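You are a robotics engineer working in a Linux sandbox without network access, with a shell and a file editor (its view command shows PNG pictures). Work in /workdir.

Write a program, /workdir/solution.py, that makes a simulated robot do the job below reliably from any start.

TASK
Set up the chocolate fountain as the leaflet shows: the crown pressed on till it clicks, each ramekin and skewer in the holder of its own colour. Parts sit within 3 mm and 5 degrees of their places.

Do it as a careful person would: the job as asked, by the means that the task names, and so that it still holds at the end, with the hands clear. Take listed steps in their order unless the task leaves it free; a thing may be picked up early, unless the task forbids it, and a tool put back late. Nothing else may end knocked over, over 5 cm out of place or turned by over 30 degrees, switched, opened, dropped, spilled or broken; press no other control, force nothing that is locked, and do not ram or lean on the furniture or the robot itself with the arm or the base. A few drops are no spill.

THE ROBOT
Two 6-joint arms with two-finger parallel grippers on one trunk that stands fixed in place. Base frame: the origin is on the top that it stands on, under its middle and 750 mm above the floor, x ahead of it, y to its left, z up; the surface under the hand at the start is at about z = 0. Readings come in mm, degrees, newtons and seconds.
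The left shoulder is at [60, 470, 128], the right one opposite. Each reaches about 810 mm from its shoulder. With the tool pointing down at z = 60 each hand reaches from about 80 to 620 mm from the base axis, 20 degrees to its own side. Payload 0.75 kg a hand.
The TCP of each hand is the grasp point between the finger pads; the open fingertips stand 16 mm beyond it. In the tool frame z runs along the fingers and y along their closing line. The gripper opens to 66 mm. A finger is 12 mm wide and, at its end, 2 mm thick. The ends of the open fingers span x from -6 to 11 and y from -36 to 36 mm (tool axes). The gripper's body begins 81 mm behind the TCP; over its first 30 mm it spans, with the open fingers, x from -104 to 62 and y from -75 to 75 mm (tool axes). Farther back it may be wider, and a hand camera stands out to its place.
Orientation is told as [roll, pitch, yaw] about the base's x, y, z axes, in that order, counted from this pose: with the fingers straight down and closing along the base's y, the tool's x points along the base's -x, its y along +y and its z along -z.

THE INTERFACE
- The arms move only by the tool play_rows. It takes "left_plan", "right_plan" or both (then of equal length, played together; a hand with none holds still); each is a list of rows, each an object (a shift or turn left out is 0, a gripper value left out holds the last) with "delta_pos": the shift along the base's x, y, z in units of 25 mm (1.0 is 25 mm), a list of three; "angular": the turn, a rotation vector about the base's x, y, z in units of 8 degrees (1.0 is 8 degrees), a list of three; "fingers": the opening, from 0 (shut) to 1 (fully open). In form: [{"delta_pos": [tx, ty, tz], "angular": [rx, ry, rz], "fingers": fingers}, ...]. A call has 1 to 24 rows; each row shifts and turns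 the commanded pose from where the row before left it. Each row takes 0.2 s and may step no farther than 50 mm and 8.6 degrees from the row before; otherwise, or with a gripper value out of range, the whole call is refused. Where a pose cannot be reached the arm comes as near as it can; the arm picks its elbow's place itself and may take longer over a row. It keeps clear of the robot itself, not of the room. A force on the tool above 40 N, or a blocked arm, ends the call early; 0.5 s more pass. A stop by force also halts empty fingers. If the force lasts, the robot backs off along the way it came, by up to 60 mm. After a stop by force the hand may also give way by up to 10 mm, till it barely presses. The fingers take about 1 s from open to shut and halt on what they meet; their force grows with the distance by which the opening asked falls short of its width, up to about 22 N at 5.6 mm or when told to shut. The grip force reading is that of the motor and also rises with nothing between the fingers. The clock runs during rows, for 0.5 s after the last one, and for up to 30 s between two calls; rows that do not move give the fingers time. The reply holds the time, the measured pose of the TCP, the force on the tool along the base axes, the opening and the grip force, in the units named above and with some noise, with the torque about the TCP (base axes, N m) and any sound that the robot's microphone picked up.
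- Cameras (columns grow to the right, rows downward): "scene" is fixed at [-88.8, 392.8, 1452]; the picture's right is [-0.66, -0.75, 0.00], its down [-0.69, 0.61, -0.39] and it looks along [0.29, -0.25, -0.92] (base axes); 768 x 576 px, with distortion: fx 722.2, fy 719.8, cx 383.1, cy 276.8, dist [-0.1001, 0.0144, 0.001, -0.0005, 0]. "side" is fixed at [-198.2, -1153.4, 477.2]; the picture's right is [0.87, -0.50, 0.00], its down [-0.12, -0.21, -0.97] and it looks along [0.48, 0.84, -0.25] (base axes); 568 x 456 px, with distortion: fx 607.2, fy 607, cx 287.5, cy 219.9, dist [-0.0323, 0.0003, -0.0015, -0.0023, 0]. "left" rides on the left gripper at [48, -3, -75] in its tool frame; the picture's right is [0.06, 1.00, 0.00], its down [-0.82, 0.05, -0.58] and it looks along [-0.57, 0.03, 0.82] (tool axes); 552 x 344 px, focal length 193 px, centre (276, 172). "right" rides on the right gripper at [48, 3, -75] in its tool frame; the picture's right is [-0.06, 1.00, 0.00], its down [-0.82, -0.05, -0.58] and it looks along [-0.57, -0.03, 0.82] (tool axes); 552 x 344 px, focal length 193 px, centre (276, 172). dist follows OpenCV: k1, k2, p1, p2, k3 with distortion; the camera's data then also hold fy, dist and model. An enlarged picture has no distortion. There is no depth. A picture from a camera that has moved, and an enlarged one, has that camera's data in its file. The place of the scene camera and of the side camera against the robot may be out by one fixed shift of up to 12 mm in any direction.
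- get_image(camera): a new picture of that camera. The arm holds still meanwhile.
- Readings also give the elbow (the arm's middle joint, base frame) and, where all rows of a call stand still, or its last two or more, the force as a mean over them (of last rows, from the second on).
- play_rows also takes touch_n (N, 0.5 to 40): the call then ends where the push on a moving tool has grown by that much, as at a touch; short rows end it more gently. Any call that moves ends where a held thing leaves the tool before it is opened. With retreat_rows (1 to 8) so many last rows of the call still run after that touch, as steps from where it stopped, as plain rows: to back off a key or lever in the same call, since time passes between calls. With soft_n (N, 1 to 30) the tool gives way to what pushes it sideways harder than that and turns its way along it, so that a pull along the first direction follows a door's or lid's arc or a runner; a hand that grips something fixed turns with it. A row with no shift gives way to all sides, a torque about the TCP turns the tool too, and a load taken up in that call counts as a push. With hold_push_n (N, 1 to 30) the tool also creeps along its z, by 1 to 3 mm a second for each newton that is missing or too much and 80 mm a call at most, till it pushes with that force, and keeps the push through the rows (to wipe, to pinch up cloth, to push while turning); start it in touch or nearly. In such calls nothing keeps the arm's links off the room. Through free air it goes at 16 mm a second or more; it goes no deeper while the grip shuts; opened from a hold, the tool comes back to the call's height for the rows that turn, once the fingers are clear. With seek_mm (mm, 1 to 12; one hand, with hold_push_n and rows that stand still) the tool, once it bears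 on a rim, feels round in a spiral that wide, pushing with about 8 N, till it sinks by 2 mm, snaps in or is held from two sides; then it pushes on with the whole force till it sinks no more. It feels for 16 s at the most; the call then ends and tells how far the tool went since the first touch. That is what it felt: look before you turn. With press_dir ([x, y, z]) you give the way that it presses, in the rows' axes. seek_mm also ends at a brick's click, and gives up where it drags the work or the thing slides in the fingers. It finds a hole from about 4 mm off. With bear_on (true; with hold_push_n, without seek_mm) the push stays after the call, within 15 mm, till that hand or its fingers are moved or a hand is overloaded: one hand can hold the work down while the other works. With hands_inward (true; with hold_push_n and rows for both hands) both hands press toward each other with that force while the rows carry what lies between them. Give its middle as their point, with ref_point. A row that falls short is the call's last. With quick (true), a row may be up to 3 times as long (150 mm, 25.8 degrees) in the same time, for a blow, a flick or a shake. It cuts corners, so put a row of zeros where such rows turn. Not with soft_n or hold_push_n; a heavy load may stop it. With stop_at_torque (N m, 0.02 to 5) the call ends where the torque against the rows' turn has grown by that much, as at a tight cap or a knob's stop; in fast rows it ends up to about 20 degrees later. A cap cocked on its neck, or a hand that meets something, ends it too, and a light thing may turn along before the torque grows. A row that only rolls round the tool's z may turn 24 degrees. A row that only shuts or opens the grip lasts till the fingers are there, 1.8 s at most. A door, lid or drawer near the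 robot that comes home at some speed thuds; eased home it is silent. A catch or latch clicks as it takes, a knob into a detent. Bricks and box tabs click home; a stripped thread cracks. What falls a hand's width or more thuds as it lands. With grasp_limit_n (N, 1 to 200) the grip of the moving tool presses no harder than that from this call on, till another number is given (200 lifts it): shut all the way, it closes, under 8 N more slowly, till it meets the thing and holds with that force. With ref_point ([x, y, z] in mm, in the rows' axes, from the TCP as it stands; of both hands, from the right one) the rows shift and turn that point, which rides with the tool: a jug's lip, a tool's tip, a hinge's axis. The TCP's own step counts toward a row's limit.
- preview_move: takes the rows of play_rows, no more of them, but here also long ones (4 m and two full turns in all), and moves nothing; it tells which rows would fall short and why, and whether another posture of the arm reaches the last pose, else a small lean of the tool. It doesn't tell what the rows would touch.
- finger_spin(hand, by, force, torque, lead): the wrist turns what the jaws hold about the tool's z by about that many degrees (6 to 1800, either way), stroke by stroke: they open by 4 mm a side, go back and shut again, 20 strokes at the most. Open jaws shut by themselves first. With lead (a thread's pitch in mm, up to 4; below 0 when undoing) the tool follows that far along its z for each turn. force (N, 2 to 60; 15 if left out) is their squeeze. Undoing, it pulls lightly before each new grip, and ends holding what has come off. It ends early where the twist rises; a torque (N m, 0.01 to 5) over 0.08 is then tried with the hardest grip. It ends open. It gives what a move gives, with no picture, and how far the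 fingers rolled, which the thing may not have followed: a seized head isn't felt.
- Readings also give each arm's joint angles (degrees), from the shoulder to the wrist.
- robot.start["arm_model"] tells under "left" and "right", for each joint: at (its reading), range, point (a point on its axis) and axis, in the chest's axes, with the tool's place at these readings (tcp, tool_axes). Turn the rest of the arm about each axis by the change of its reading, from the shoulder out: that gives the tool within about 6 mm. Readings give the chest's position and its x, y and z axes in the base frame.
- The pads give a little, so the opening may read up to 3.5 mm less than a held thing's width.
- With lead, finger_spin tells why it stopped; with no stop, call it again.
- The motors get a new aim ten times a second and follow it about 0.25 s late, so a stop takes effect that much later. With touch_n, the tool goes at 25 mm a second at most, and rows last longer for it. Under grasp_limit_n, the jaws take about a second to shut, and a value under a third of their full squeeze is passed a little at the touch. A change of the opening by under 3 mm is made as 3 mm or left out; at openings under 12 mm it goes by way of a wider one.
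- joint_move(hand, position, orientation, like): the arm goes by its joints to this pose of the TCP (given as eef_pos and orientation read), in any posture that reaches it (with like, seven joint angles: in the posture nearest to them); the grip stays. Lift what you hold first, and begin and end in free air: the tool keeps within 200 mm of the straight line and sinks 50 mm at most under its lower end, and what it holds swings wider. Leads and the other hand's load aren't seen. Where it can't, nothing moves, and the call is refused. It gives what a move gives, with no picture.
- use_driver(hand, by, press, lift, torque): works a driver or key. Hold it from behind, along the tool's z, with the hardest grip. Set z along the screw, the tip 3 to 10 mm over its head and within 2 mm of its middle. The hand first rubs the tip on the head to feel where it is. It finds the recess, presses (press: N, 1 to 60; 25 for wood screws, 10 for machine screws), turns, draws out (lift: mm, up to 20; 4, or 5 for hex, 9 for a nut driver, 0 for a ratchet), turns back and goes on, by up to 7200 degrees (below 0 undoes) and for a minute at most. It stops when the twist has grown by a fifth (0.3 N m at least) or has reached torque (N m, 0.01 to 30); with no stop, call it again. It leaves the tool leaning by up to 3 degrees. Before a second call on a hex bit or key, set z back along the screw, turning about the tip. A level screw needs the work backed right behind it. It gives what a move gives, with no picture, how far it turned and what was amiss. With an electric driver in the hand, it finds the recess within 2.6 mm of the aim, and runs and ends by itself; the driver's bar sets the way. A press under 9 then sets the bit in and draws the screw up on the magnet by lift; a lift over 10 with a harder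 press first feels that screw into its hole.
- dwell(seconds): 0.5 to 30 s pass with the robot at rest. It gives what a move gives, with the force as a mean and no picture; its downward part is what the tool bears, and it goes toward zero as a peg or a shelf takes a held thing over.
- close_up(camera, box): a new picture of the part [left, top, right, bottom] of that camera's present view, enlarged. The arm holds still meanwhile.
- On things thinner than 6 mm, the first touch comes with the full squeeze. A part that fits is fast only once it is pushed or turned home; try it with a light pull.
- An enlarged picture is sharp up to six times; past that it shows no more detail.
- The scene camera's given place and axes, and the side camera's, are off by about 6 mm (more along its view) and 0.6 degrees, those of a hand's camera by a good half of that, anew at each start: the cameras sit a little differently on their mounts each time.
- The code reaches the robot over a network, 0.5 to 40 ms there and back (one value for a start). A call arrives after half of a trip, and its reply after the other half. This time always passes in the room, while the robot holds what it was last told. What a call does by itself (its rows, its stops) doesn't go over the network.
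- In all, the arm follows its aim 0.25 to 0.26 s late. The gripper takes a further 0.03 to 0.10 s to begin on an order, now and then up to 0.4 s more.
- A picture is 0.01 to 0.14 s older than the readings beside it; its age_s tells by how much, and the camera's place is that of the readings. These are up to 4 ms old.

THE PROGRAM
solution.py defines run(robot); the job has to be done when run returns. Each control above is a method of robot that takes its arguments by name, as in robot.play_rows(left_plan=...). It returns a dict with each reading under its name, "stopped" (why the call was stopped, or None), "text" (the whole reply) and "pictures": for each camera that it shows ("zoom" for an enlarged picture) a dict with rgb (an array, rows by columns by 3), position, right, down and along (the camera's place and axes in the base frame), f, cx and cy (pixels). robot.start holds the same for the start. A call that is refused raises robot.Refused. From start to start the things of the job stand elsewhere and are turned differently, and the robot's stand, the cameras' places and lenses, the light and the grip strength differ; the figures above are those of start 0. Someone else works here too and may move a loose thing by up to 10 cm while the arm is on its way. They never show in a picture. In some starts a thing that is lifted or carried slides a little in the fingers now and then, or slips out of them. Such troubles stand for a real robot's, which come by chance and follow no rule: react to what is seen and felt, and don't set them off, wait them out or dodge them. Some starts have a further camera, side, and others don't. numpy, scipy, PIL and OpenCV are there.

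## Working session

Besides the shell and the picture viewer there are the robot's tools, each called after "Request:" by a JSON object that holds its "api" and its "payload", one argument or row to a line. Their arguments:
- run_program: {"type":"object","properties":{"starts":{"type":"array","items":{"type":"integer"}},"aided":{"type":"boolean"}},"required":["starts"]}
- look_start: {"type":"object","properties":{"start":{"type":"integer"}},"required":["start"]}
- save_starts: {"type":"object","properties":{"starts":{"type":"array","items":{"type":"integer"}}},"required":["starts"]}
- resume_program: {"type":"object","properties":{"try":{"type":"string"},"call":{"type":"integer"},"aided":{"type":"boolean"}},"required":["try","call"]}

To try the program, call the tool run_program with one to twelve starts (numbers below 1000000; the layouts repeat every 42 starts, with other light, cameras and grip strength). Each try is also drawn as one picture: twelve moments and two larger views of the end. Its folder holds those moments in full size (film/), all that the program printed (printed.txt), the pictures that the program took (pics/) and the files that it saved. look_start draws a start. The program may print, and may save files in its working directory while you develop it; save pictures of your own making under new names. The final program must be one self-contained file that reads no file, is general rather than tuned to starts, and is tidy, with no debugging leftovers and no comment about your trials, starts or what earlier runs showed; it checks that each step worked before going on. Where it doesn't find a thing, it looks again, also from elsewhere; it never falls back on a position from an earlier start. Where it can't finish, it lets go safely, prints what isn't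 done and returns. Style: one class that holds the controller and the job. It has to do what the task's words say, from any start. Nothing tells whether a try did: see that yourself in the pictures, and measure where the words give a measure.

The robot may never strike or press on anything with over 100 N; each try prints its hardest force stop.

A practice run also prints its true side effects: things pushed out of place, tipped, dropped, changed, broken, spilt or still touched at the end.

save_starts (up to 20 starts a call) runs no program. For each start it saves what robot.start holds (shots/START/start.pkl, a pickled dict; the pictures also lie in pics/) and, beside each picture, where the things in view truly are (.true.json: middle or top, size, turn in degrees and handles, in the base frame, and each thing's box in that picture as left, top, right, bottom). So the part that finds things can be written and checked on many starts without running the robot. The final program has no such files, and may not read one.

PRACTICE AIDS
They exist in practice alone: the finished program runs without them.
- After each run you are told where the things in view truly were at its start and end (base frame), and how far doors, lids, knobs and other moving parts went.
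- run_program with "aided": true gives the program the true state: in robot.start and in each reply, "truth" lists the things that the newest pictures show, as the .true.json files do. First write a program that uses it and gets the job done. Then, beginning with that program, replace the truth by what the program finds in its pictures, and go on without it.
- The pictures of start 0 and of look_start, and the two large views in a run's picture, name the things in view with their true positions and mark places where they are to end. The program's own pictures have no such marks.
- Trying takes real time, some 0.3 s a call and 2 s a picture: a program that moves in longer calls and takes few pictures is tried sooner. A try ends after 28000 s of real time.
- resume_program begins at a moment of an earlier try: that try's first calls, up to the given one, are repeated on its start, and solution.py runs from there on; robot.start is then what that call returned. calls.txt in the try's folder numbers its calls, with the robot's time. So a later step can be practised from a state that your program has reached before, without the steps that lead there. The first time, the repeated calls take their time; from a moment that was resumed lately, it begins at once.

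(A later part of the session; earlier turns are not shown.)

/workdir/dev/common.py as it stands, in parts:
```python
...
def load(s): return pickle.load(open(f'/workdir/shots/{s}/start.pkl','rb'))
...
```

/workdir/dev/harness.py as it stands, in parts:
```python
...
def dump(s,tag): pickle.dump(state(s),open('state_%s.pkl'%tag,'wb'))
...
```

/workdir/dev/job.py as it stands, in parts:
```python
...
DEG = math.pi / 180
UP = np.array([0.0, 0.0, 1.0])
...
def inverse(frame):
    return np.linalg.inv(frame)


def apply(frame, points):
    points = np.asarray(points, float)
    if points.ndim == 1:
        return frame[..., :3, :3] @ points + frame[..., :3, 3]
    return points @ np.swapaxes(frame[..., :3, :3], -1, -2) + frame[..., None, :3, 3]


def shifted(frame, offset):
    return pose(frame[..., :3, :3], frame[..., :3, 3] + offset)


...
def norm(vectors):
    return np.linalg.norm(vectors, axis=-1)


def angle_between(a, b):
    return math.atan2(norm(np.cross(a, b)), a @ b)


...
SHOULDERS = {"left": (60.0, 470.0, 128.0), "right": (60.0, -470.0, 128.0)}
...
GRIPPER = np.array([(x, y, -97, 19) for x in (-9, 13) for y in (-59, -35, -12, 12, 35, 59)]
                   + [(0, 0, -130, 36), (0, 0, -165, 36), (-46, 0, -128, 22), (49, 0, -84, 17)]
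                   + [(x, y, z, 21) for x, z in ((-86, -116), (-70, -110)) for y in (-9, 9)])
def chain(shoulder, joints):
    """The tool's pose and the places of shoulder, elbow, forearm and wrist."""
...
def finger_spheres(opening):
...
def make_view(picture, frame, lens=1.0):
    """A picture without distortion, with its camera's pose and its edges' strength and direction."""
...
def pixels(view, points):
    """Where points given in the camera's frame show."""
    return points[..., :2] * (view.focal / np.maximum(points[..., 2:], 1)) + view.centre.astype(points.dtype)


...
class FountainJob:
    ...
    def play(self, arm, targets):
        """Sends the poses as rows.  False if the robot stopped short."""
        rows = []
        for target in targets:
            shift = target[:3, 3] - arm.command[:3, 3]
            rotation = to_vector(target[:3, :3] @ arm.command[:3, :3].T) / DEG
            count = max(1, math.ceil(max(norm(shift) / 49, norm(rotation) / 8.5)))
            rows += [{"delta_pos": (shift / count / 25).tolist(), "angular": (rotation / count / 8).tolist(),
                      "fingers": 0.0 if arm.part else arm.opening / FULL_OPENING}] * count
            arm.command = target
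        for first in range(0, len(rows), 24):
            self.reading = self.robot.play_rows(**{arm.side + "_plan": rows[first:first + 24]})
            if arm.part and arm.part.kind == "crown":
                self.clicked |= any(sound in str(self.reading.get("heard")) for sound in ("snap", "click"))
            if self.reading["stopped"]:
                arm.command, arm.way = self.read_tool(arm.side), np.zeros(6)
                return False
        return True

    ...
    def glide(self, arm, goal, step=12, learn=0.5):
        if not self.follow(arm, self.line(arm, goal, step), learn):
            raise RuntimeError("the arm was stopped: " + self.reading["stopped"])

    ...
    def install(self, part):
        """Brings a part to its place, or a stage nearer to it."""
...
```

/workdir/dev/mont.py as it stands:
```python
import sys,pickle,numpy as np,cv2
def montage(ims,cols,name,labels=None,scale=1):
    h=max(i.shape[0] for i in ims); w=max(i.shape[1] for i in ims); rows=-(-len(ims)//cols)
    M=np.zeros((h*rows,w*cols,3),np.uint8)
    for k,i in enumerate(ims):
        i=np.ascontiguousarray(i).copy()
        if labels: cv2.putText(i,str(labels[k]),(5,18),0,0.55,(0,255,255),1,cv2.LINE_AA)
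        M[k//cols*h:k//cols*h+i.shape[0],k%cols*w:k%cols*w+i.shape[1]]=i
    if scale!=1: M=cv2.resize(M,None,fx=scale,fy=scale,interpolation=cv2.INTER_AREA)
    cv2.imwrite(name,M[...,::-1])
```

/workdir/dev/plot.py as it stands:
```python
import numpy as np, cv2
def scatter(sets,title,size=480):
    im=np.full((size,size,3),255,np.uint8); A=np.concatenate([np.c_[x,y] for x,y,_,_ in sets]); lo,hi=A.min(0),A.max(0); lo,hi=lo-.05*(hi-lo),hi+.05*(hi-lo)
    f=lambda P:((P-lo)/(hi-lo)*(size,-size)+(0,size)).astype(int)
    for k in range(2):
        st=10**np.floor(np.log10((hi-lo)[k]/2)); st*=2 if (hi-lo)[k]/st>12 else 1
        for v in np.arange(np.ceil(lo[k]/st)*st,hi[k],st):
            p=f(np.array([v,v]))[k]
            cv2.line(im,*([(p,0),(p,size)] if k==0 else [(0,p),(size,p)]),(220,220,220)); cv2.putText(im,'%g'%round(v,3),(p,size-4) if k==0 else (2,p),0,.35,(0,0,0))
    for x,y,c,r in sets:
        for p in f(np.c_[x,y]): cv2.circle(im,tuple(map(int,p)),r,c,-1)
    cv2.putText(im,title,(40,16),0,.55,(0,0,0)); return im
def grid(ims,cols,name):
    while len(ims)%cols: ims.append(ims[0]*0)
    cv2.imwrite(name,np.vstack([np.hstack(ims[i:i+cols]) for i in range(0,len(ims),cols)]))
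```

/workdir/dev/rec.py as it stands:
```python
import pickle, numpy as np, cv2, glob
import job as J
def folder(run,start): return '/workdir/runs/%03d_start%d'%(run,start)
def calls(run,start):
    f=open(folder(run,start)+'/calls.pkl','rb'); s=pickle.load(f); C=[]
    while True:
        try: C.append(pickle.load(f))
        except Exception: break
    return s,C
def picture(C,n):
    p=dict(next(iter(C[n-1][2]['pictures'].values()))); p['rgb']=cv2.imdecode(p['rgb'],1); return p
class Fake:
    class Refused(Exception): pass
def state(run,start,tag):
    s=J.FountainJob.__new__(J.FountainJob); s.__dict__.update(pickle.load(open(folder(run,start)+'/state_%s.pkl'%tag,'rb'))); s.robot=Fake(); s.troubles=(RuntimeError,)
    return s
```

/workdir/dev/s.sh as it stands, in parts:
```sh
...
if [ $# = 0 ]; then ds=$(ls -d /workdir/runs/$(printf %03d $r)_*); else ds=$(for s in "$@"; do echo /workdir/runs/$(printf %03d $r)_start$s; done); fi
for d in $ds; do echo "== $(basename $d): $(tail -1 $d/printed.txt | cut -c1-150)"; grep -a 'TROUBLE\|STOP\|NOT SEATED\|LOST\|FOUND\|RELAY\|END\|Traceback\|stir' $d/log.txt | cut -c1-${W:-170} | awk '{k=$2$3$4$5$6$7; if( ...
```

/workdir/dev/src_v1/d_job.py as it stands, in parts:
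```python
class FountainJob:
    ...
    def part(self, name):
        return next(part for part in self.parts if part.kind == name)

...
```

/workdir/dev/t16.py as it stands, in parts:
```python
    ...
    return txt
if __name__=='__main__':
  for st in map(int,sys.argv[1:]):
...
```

View /workdir/dev/a.png

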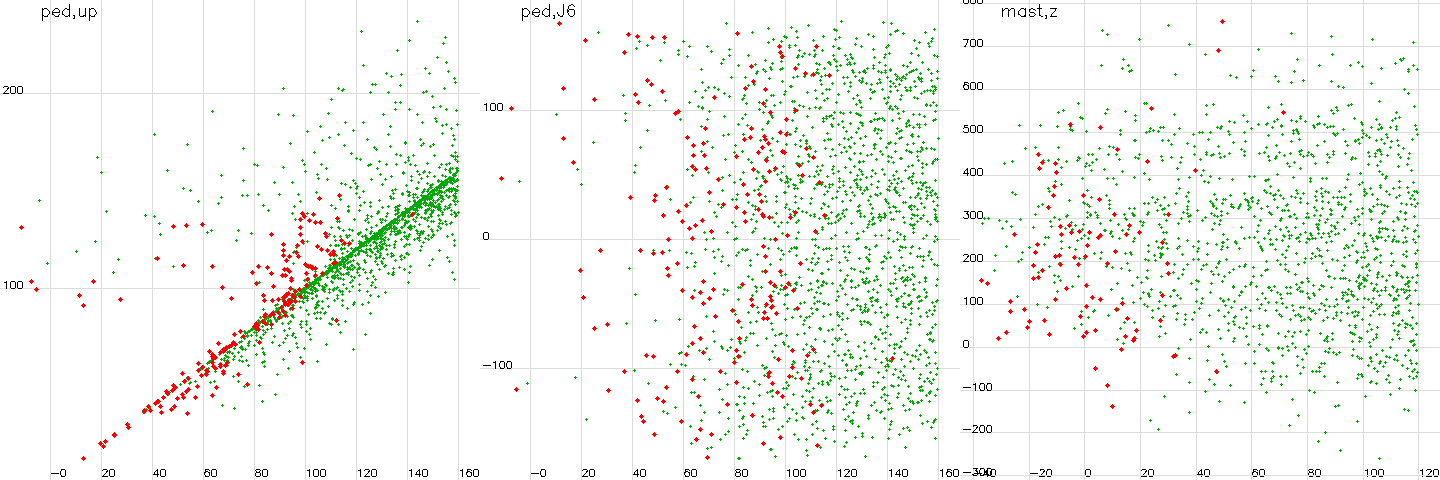

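```bash
cd /workdir/dev && cat > t21.py <<'EOF'
import numpy as np
from job import *; from plot import *
D=np.load('probe.npz'); S=np.array(SHOULDERS['right'])
def pts(Q,s):
    T,_=chain(S,Q); return T[:,:3,3]-s*T[:,:3,2]-S*(1,1,0)
ims=[]
mb=norm(pts(D['bad'],100)[:,:2])<300
for s in(0,60,120,180):
    b,g=pts(D['bad'],s)[mb],pts(D['good'],s); g=g[(norm(g[:,:2])<280)&(g[:,2]<350)]
    ims.append(scatter([(norm(g[:,:2]),g[:,2],(0,170,0),1),(norm(b[:,:2]),b[:,2],(0,0,255),2)],'r,z %d'%s,380))
for s in(0,60,120,180):
    b,g=pts(D['bad'],s)[mb],pts(D['good'],s); g=g[(norm(g[:,:2])<280)&(g[:,2]<150)]; b=b[b[:,2]<150]
    ims.append(scatter([(g[:,0],g[:,1],(0,170,0),1),(b[:,0],b[:,1],(0,0,255),2)],'xy %d'%s,380))
grid(ims,4,'a.png')
EOF
python t21.py
```

```text
(no output)
```

View /workdir/dev/a.png

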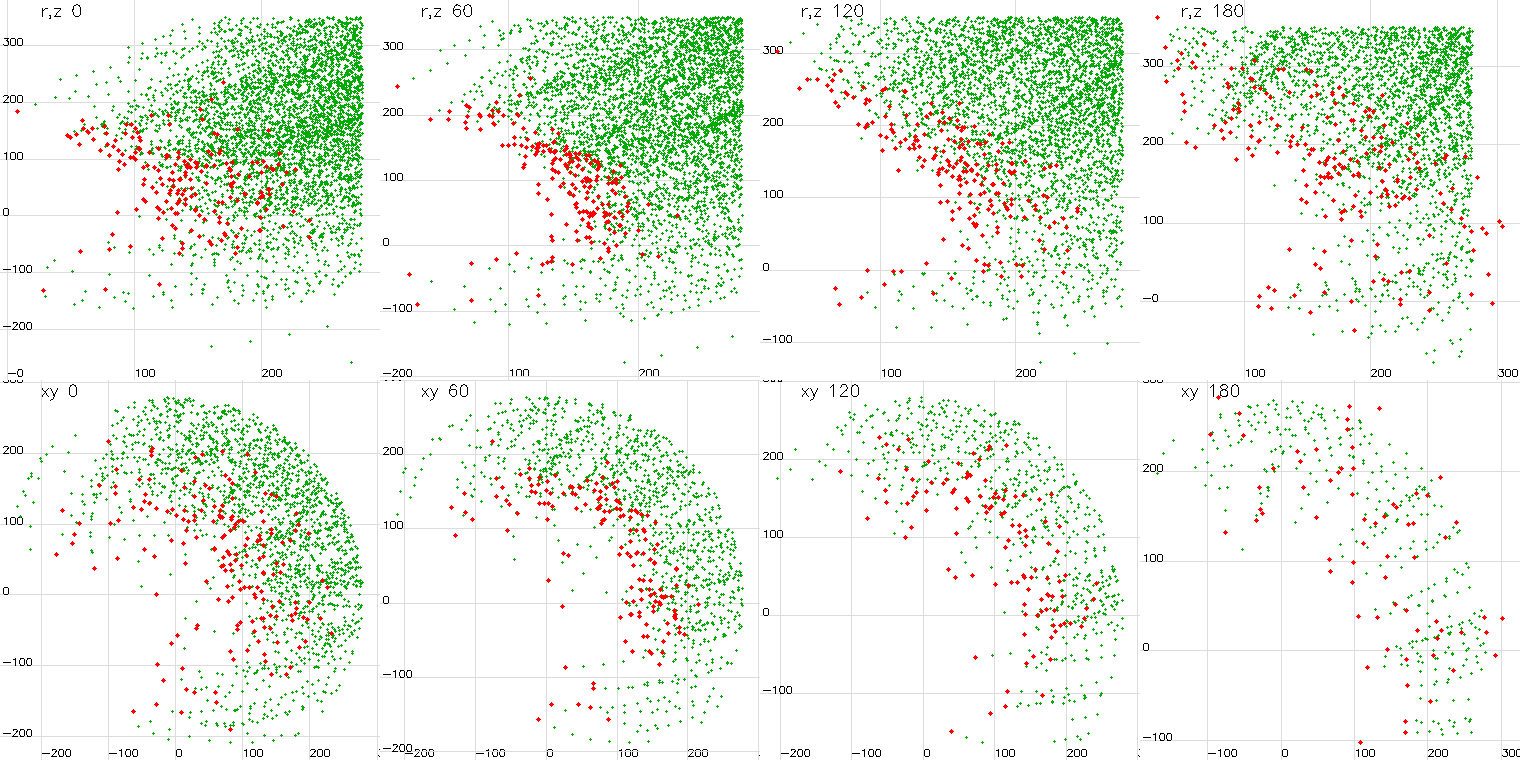

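```bash
cd /workdir/dev && cat > t21.py <<'EOF'
import numpy as np
from job import *; from plot import *
from scipy.optimize import minimize
np.set_printoptions(precision=1,suppress=True,linewidth=200)
D=np.load('probe.npz'); S=np.array(SHOULDERS['right'])
def tool(Q): return shifted(chain(S,Q)[0],-S*(1,1,0))
B,G=tool(D['bad']),tool(D['good']); B=B[norm(B[:,:2,3])<290]; G=G[(norm(G[:,:2,3])<300)&(G[:,2,3]<300)]
H=np.concatenate([finger_spheres(66),GRIPPER])
def box(P,c,h): d=abs(P-c)-h; return norm(np.maximum(d,0))+np.minimum(d.max(-1),0)
def fit(gap,x0,name):
    loss=lambda x: 3*np.logaddexp(0,gap(B,x)/3).sum()+np.logaddexp(0,-gap(G,x)/3).sum()
    r=minimize(loss,x0,method='Powell',options=dict(maxiter=12,xtol=.1)); b,g=gap(B,r.x),gap(G,r.x)
    print(name,r.x,'loss %.0f'%r.fun,'bad',np.percentile(b,[50,90,97,100]),'good',np.percentile(g,[0,.3,1,3]),flush=True); return r.x
fit(lambda T,x:(norm(apply(T,H[::2,:3])-x[:3])-H[::2,3]).min(1)-x[3],[0,0,30,100.],'sphere-mine')
def own(T,x):
    h=x[3:].reshape(-1,4); return (norm(apply(T,h[:,:3])-x[:3])-h[:,3]).min(1)
fit(own,[0,0,30,0,0,-80,170,0,0,0,120.,-60,0,-110,150,50,0,-80,150],'sphere-own')
def ownb(T,x):
    h=x[6:].reshape(-1,4); return (box(apply(T,h[:,:3]),x[:3],x[3:6])-h[:,3]).min(1)
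fit(ownb,[0,0,30,70,70,30,0,0,-80,80,0,0,0,40.,-60,0,-110,60,50,0,-80,60],'box-own')
fit(lambda T,x:(box(apply(T,H[::2,:3]),x[:3],x[3:6])-H[::2,3]).min(1)-x[6],[0,0,30,70,70,30,20.],'box-mine')
EOF
time python t21.py
```

```text
sphere-mine [ -4.4  -2.9  56.9 116.9] loss 1106 bad [-11.3   7.6  18.3  37.8] good [-66.4 -30.6 -14.9  -0.1]
sphere-own [  -3.5   -0.9   59.6   -3.     4.   -77.9  180.9    0.3  -29.4    8.2  121.7  -81.2   10.1 -107.   132.6   29.2   -6.6  -82.7  148. ] loss 918 bad [-12.1   5.2  12.7  27. ] good [-64.  -26.1 -13.    1.3]
box-own [  -8.3    2.5   53.3   54.2   37.4   24.9   -4.4    2.5  -62.7  122.2   -0.9  -32.4   30.6   50.3 -161.4  -10.7  -80.2   23.6   22.2    0.6  -83.2   56.1] loss 1060 bad [-10.2   8.6  17.4  31.5] good [-45.4 -25.8 -13.    0.1]
box-mine [-41.7  -4.3  68.9  67.4  14.5 -28.3 102.3] loss 882 bad [-11.    9.1  17.8  38.4] good [-29.5 -18.2  -9.5   1.4]
real	0m14.325s
user	0m12.085s
sys	0m2.132s
```

```bash
cd /workdir/dev && cat > t22.py <<'EOF'
import numpy as np
from job import *; from plot import *
np.set_printoptions(precision=0,suppress=True,linewidth=200)
D=np.load('probe.npz'); S=np.array(SHOULDERS['right'])
def tool(Q): return shifted(chain(S,Q)[0],-S*(1,1,0))
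H=np.concatenate([finger_spheres(66),GRIPPER])
def gap(T): d=norm(apply(T,H[:,:3])-(-4,-3,57))-H[:,3]-117; return d.min(1),H[d.argmin(1),:3]
for name,sg in(('bad',-1),('good',1)):
    Q=D[name]; T=tool(Q); k=norm(T[:,:2,3])<290; Q,T=Q[k],T[k]; g,h=gap(T)
    for i in np.argsort(sg*g)[:14]: print(name,Q[i]/DEG,'gap %.0f'%g[i],'tcp',T[i,:3,3],'z',T[i,:3,2]*10,h[i])
import pickle; s=pickle.load(open('/workdir/shots/4/start.pkl','rb')); print(s['arm_model'].keys(), [k for k in s['arm_model']['right']])
EOF
python t22.py
```

```text
bad [109.  33. 135.  37.  91. -92.] gap 28 tcp [-153.   72.   23.] z [-3. -9. -1.] [ 49.   0. -84.]
bad [ 71. -62. 153.  42. 107.  47.] gap 15 tcp [-120.   43.  177.] z [-7. -1. -7.] [-15. -45. -50.]
bad [ 104.  -22.  151.   37.   71. -106.] gap 9 tcp [-143.  101.   83.] z [-5. -3. -8.] [ 15.  45. -50.]
bad [ 11.  -2. 148. -44.  79.   6.] gap 8 tcp [ 143. -112.   72.] z [-3. -8. -6.] [ 13.  59. -97.]
bad [-30. -62. 153. -30. 100. -88.] gap 7 tcp [-27. -99. 147.] z [-4. -3. -8.] [-5. 37. -6.]
bad [ 35. -65. 156.  67. 115.  98.] gap 7 tcp [-121.  120.  235.] z [-8.  4. -3.] [ -86.    9. -116.]
bad [-44. -68. 159. -60. 119.   1.] gap 7 tcp [-145.  -70.  205.] z [-9. -2. -4.] [ -9.  59. -97.]
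bad [ 95.   0. 148.  41.  39. 127.] gap 6 tcp [-100.  216.   -8.] z [-4. -0. -9.] [ -86.   -9. -116.]
bad [ -2.  38. 127.  22.  96.  44.] gap 5 tcp [130.  70.  11.] z [-9.  4. -1.] [ -2. -34.  15.]
bad [-16. -14. 147.  29.  92. -61.] gap 5 tcp [105.  70. 107.] z [-5.  6. -6.] [  8. -34.  15.]
bad [ 14.  -6. 152. -18.  49.  63.] gap 3 tcp [155. -10.  -6.] z [-2. -3. -9.] [ 15. -45. -50.]
bad [ 43.   9. 145.  32.  67.  19.] gap 3 tcp [ 28. 160.   7.] z [-7.  0. -7.] [ 15. -45. -50.]
bad [  43.   45.  139.  -60.   83. -129.] gap 3 tcp [215. -34. -19.] z [  2. -10.  -1.] [ -86.   -9. -116.]
bad [  46.    7.  154.   34.   29. -160.] gap 2 tcp [ 80. 163. -56.] z [ -3.   1. -10.] [ -9.  59. -97.]
good [ 30.  44. 155.  66.  64.  75.] gap -67 tcp [-33. 171. -41.] z [-8.  5. -3.] [ -86.   -9. -116.]
good [ 16.  44. 157.  69.  25.  97.] gap -62 tcp [  28.   91. -137.] z [-6.  3. -8.] [ -86.   -9. -116.]
good [  57.   49.  151.  -12.   47. -112.] gap -55 tcp [ 15. -34. -78.] z [-4. -8. -4.] [ -9.  59. -97.]
good [ -2.  42. 155. -47.  55.  57.] gap -54 tcp [  10. -119.  -52.] z [-7. -6. -4.] [ 49.   0. -84.]
good [ 49.  43. 150. -44.  66.  -8.] gap -51 tcp [118. -59. -35.] z [ -0. -10.  -3.] [ 13.  59. -97.]
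good [118.  48. 146. -25.  66. 161.] gap -49 tcp [ 63.  48. -46.] z [ 8. -6. -2.] [-15. -45. -50.]
good [ 30.  41. 152.  64.  64.  72.] gap -45 tcp [-12. 178. -45.] z [-8.  5. -3.] [ -86.   -9. -116.]
good [  55.   46.  148.  -12.   48. -107.] gap -40 tcp [ 31.  -9. -90.] z [-4. -8. -5.] [ -9.  59. -97.]
good [  -4.   38.  157.   31.   17. -139.] gap -40 tcp [  56.   25. -133.] z [-5.  2. -9.] [ -9.  59. -97.]
good [ 16.  41. 153.  66.  27.  92.] gap -39 tcp [  63.  105. -140.] z [-5.  3. -8.] [ -86.   -9. -116.]
good [ 50.  48. 155.  21.  20.  45.] gap -38 tcp [  -8.   29. -142.] z [-5. -4. -7.] [ 13. -59. -97.]
good [ -1.  39. 152. -45.  55.  55.] gap -37 tcp [  39. -116.  -61.] z [-7. -6. -5.] [ 49.   0. -84.]
good [-54. -64. 149.  14. 104. 148.] gap -36 tcp [ 52.   9. 149.] z [  1.   3. -10.] [-2. 34. 15.]
good [  5. -48. 146.  12. 104. -23.] gap -34 tcp [ 36.  45. 151.] z [-4.  2. -9.] [  8. -34.  15.]
dict_keys(['left', 'right']) ['at', 'range', 'point', 'axis', 'slides', 'tcp', 'tool_axes']
```

```bash
cd /workdir/dev && cat > replay.py <<'EOF'
"""Replays recorded replies into the job's code from a saved state, to collect the views that it fitted."""
from rec import *
class Replay:
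    class Refused(Exception): pass
    def __init__(s,C,n): s.C,s.n=C,n
    def __getattr__(s,name):
        def call(**kw):
            k,_,r=s.C[s.n]
            if k!=name: raise RuntimeError('diverged %d %s %s'%(s.n,k,name))
            s.n+=1; r=dict(r)
            if r.get('pictures'): r['pictures']={'zoom':picture(s.C,s.n)}
            return r
        return call
EOF
cat > t23.py <<'EOF'
from replay import *
import re,os
from job import *
# skewer in-hand views: rebuilt from the log's fitted poses is not possible, so guess from the nominal holds and fit
out=[]
for st in (0,4,8):
    s0,C=calls(15,st); L=open(folder(15,st)+'/log.txt').read().splitlines()
    tags=sorted(f[6:-4] for f in os.listdir(folder(15,st)) if f.startswith('state') and 't.' not in f[6:])
    for tag in tags:
        s=state(15,st,tag); part=next(p for p in s.parts if not p.placed)
        if part.kind!='skewer' or part.frame is None: continue
        s.robot=Replay(C,int(tag)); old=s.fit_part
        def fp(view,p,frame,shift,tilt,s=s,old=old):
            f=old(view,p,frame,shift,tilt)
            if p.kind=='skewer' and view.camera!='scene' and shift<3.5: out.append(dict(st=st,n=s.robot.n,held=any(a.part is p and a.side==view.camera for a in s.arms.values()),frame=view.frame.copy(),guess=frame,fit=f.frame,score=f.score,mask=view.mask,lens=s.arms[view.camera].lens,others=[(t.kind,t.frame) for t in s.fixtures+s.parts if t is not p and t.frame is not None],mount=s.arms[view.camera].mount))
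            return f
        s.fit_part=fp
        def settle(arm,goal,point,*a,s=s):
            while s.robot.C[s.robot.n][0]=='play_rows' and len(s.robot.C[s.robot.n][1][arm.side+'_plan'])>1 and s.robot.n+1<=next(int(l.split()[0]) for l in L if ' settle ' in l and int(l.split()[0])>=s.robot.n): s.glide(arm,goal,step=40)
        s.settle=settle
        try: s.install(part)
        except Exception as e: print(st,tag,repr(e)[:80])
print(len(out),sum(o['held'] for o in out)); pickle.dump(out,open('skewers.pkl','wb'))
EOF
time python t23.py
```

```text
0 0359 RuntimeError('diverged 371 close_up play_rows')
0 0393 RuntimeError('diverged 413 close_up play_rows')
0 0635 RuntimeError('the arm did not arrive')
0 0641 RuntimeError('the arm did not arrive')
0 0650 RuntimeError('the arm did not arrive')
0 0659 RuntimeError('the arm did not arrive')
0 0669 RuntimeError('the arm did not arrive')
0 0677 RuntimeError('the arm did not arrive')
0 0687 RuntimeError('the arm did not arrive')
0 0697 RuntimeError('the arm did not arrive')
0 0705 RuntimeError('the arm did not arrive')
0 0713 RuntimeError('the arm did not arrive')
4 0333 RuntimeError('diverged 367 play_rows close_up')
4 0385 RuntimeError('the arm did not arrive')
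4 0393 RuntimeError('the arm did not arrive')
4 0402 RuntimeError('the arm did not arrive')
4 0411 RuntimeError('the arm did not arrive')
4 0421 RuntimeError('the arm did not arrive')
4 0431 RuntimeError('the arm did not arrive')
4 0440 RuntimeError('the arm did not arrive')
4 0449 RuntimeError('the arm did not arrive')
8 0406 RuntimeError('diverged 421 play_rows close_up')
8 0437 RuntimeError('the skewer is not over its place')
96 60
real	0m37.419s
user	0m36.221s
sys	0m1.490s
```

```bash
cd /workdir/dev && cat > t24.py <<'EOF'
from rec import *
from job import *
O=[o for o in pickle.load(open('skewers.pkl','rb')) if o['held']]; CC={st:calls(15,st)[1] for st in(0,4,8)}
def view_of(o):
    v=make_view(picture(CC[o['st']],o['n']),o['frame'],o['lens']); v.mask=o['mask']; return v
if __name__=='__main__':
    ims=[];seen=set()
    for o in O:
        if (o['st'],o['n']) in seen: continue
        seen.add((o['st'],o['n'])); v=view_of(o); F=inverse(v.frame)@o['fit']
        z=np.arange(95,-35,-.4); ax=apply(F,z[:,None]*UP); side=np.cross(F[:3,2],F[:3,3]); side/=norm(side)
        P=pixels(v,ax[:,None]+np.arange(-9,9.1,.3)[:,None]*side).astype(np.float32)
        im=cv2.remap(v.rgb,P,None,cv2.INTER_LINEAR)[...,::-1].copy()
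        for zz in(0,80): k=int((95-zz)/.4); im[k,:10]=(0,255,0); im[k,-10:]=(0,255,0)
        cv2.putText(im,'%d'%o['n'],(2,12),0,.4,(255,255,255)); cv2.putText(im,'%.0f'%(np.degrees(angle_between(F[:3,2],-F[:3,3]))),(2,320),0,.4,(255,255,255)); ims.append(im)
    from plot import grid; print(len(ims)); grid(ims,26,'a.png')
EOF
python t24.py
```

```text
60
```

View /workdir/dev/a.png

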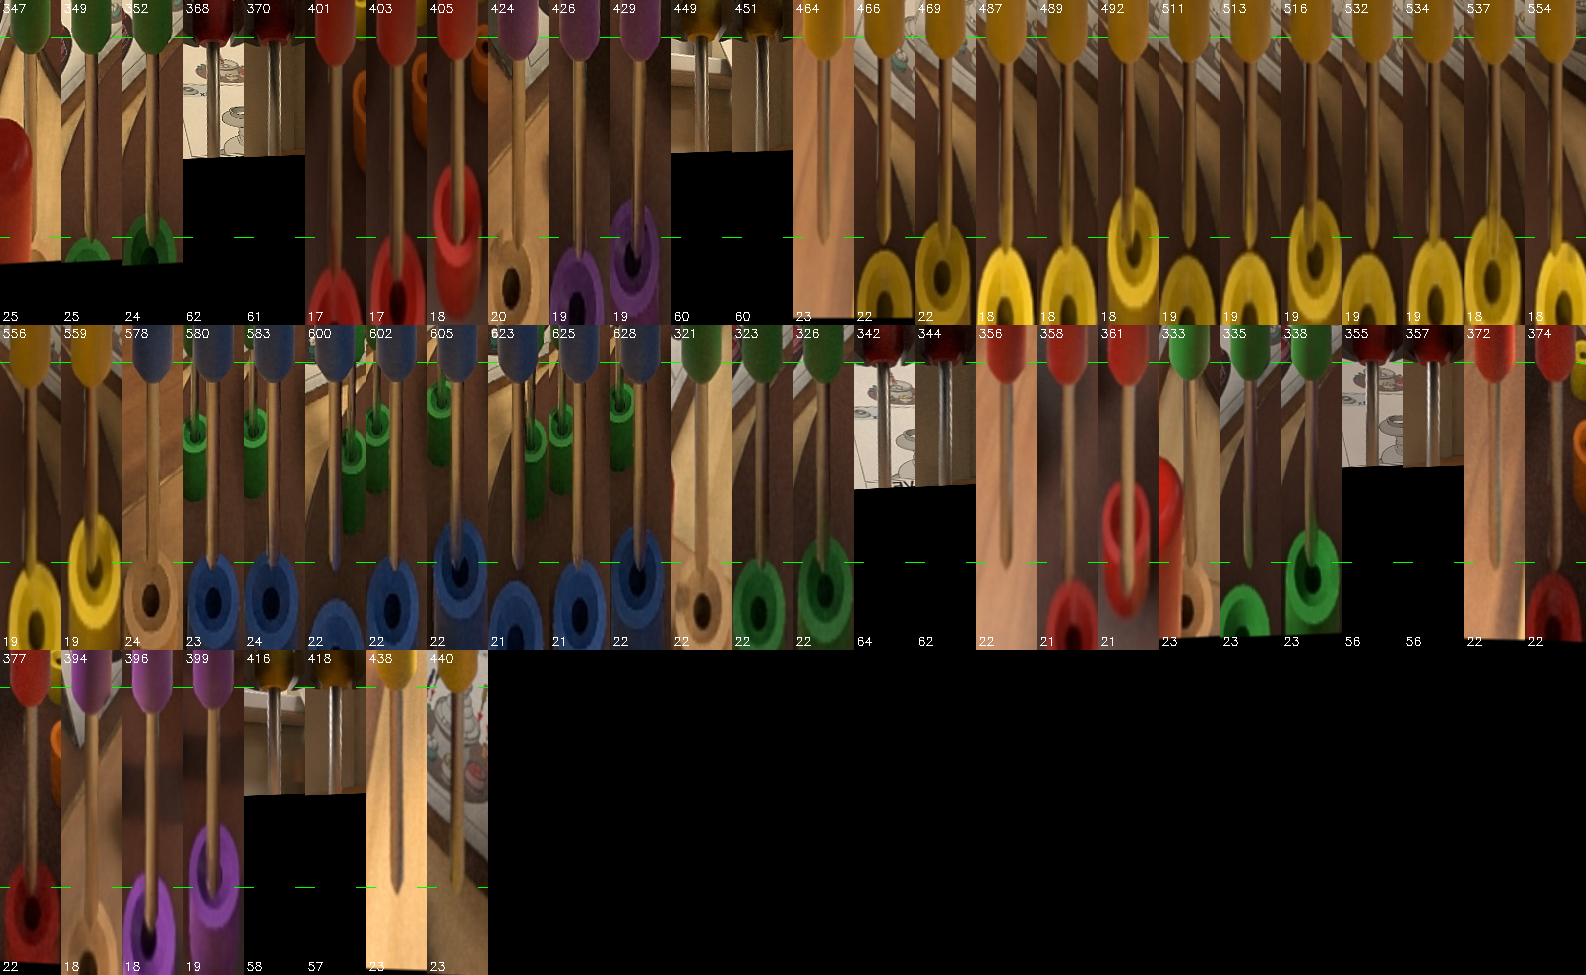

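```bash
cd /workdir/dev && cat > t25.py <<'EOF'
from t24 import *
def shaft_end(view, frame):
    local=inverse(view.frame)@frame
    heights=np.arange(66,-32,-0.5); side=np.cross(local[:3,2],local[:3,3])
    offsets=np.arange(-5,5.1,.5)
    where=pixels(view,apply(local,heights[:,None]*UP)[:,None]+offsets[:,None]*side/norm(side)).astype(np.float32)
    strip=cv2.blur(cv2.remap(view.smooth,where,None,cv2.INTER_LINEAR,borderMode=cv2.BORDER_REPLICATE),(1,5))
    strip=strip/(strip.mean((1,2),keepdims=True)+25)
    slope=norm(strip[:,2:]-strip[:,:-2]); o=abs(offsets[1:-1])
    inner=np.sort(slope[:,o<=2.5],1)[:,-6:].mean(1); outer=np.minimum(slope[:,:3].mean(1),slope[:,-3:].mean(1))
    ratio=inner/(inner+2*outer+0.05)
    gain=np.cumsum(ratio-0.45)
    return heights[gain.argmax()],ratio,heights
ims=[];seen=set()
for o in O:
    if (o['st'],o['n']) in seen: continue
    seen.add((o['st'],o['n'])); v=view_of(o); F=inverse(v.frame)@o['fit']
    if np.degrees(angle_between(F[:3,2],-F[:3,3]))>40: continue
    z=np.arange(70,-35,-.33); ax=apply(F,z[:,None]*UP); side=np.cross(F[:3,2],F[:3,3]); side/=norm(side)
    P=pixels(v,ax[:,None]+np.arange(-6,12.1,.3)[:,None]*side).astype(np.float32)
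    im=cv2.remap(v.rgb,P,None,cv2.INTER_LINEAR)[...,::-1].copy(); e,r,h=shaft_end(v,o['fit'])
    im[:,40:]=0; im[:,49]=80
    for a,b in zip(r,h): im[int((70-b)/.33),40+int(a*20)]=(0,255,255)
    k=int((70-e)/.33); im[k,:10]=(0,255,0); im[k,30:]=(0,255,0)
    cv2.putText(im,'%d'%o['n'],(2,12),0,.4,(255,255,255)); cv2.putText(im,'%.0f'%e,(2,30),0,.4,(255,255,255)); ims.append(im)
from plot import grid; grid(ims,26,'a.png')
EOF
python t25.py
```

```text
(no output)
```

View /workdir/dev/a.png

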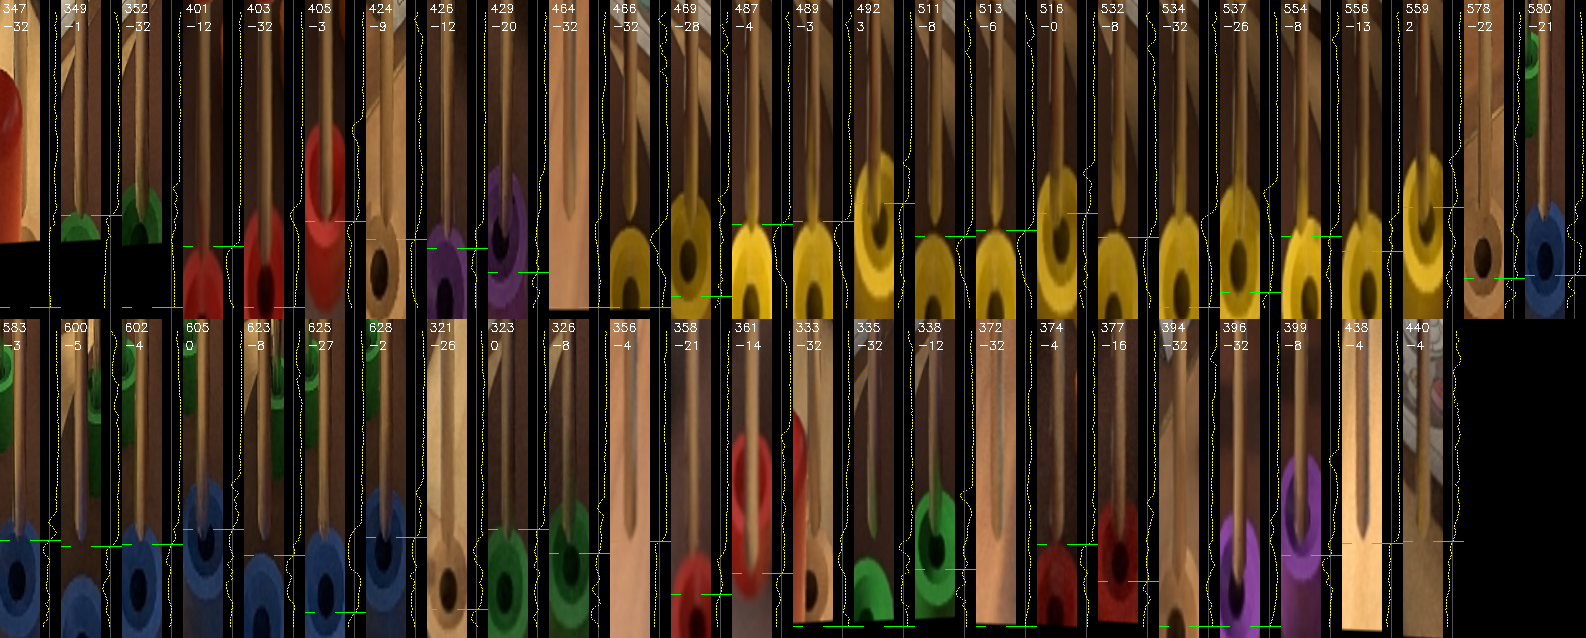

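```bash
cd /workdir/dev && python - <<'EOF'
s=open('t25.py').read()
a=s.index('def shaft_end'); b=s.index('ims=[]')
s=s[:a]+'''def shaft_end(view, frame):
    local, heights = inverse(view.frame) @ frame, np.arange(45, -32, -0.5)
    side = np.cross(local[:3, 2], local[:3, 3])
    across = np.arange(-5, 5.1, 0.5)[:, None] * side / norm(side)
    where = pixels(view, apply(local, heights[:, None] * UP)[:, None] + across).astype(np.float32)
    strip = cv2.blur(cv2.remap(view.smooth, where, None, cv2.INTER_LINEAR), (1, 5))
    slope = norm(strip[:, 2:] - strip[:, :-2]) / (strip.mean((1, 2)) + 25)[:, None]
    beside = np.minimum(slope[:, :3].mean(1), slope[:, -3:].mean(1))
    contrast = np.sort(slope[:, 4:-4], 1)[:, -6:].mean(1) - 1.5 * beside
    ratio = np.clip(contrast / max(np.percentile(contrast[:50], 40), 0.02), 0, 0.6)
    gain = np.cumsum(ratio - 0.3)
    gap = np.flatnonzero(np.maximum.accumulate(gain) - gain > 1.2)
    return (heights[gain[:gap[0]].argmax()] if len(gap) else -35), ratio, heights
'''+s[b:]
open('t25.py','w').write(s)
EOF
python t25.py
```

```text
(no output)
```

View /workdir/dev/a.png

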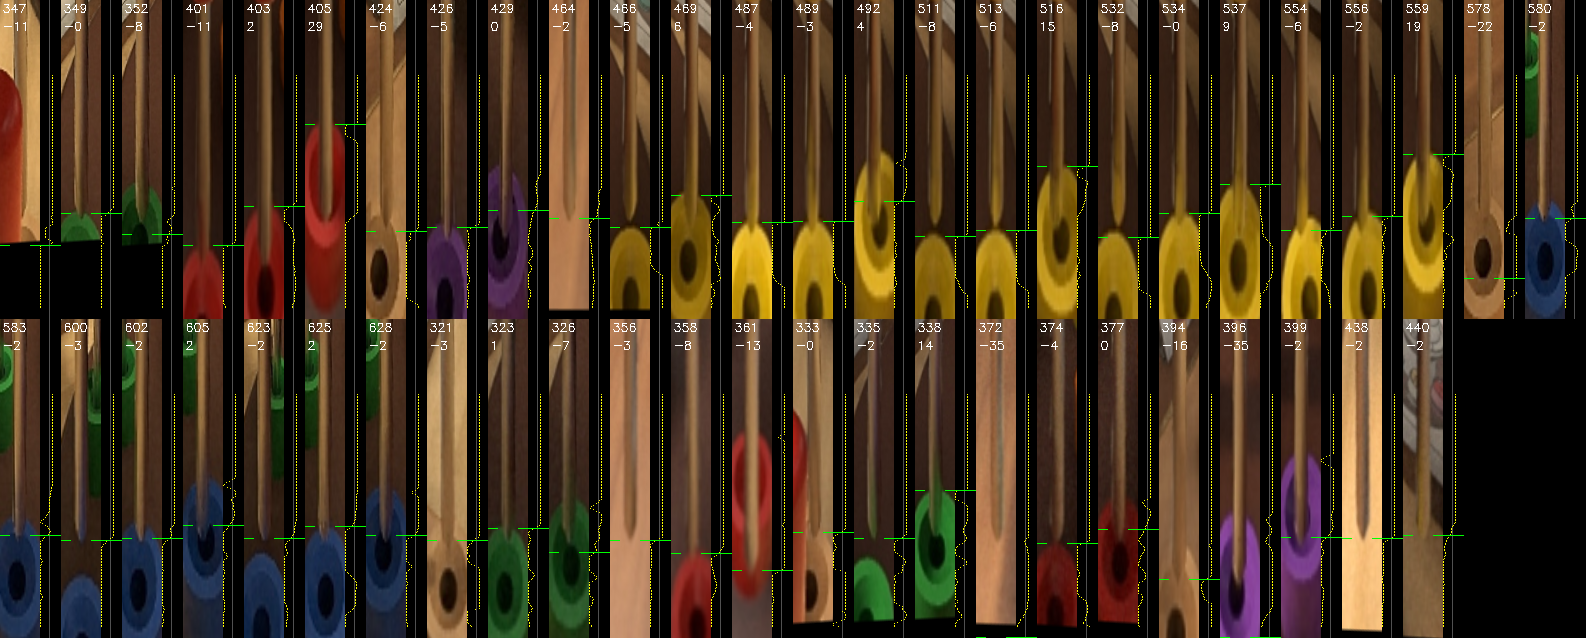

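```bash
cd /workdir && ls dev/*.png runs/00[1-4]*/ | head -70; ls runs/001*/pics | head -30
```

```text
dev/a.png
dev/b.png
dev/m.png
dev/m0.png
dev/m1.png

runs/004_start5/:
calls.txt
film
film.png
pics
printed.txt
solution.pyls: cannot access 'runs/001*/pics': No such file or directory
```

```bash
cd /workdir && ls runs; for d in runs/00[0-6]*; do echo $d $(ls $d/pics | grep -c png) $(ls $d | grep png | head -12); done; ls *.png 2>/dev/null
```

```text
004_start5
005_start5
006_start4
007_start11
007_start20
007_start8
008_start12
008_start8
009_start4
010_start4
011_start4
012_start4
012_start5
013_start5
014_start4
015_start0
015_start3
015_start4
015_start40
015_start5
015_start8
016_start4
runs/004_start5 19 film.png
runs/005_start5 9 film.png
runs/006_start4 70 film.png
```

```bash
cd /workdir/dev && python - <<'EOF'
import glob,cv2
from mont import montage
fs=sorted(glob.glob('/workdir/runs/004_start5/pics/*.png'))+sorted(glob.glob('/workdir/runs/005_start5/pics/*.png'))
ims=[]
for f in fs:
    im=cv2.resize(cv2.imread(f),(256,180)); cv2.putText(im,f.split('/')[3][:3]+f.split('/')[-1],(2,12),0,.4,(0,255,255)); ims.append(im)
from plot import grid; grid(ims,6,'a.png')
EOF
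```

```text
(no output)
```

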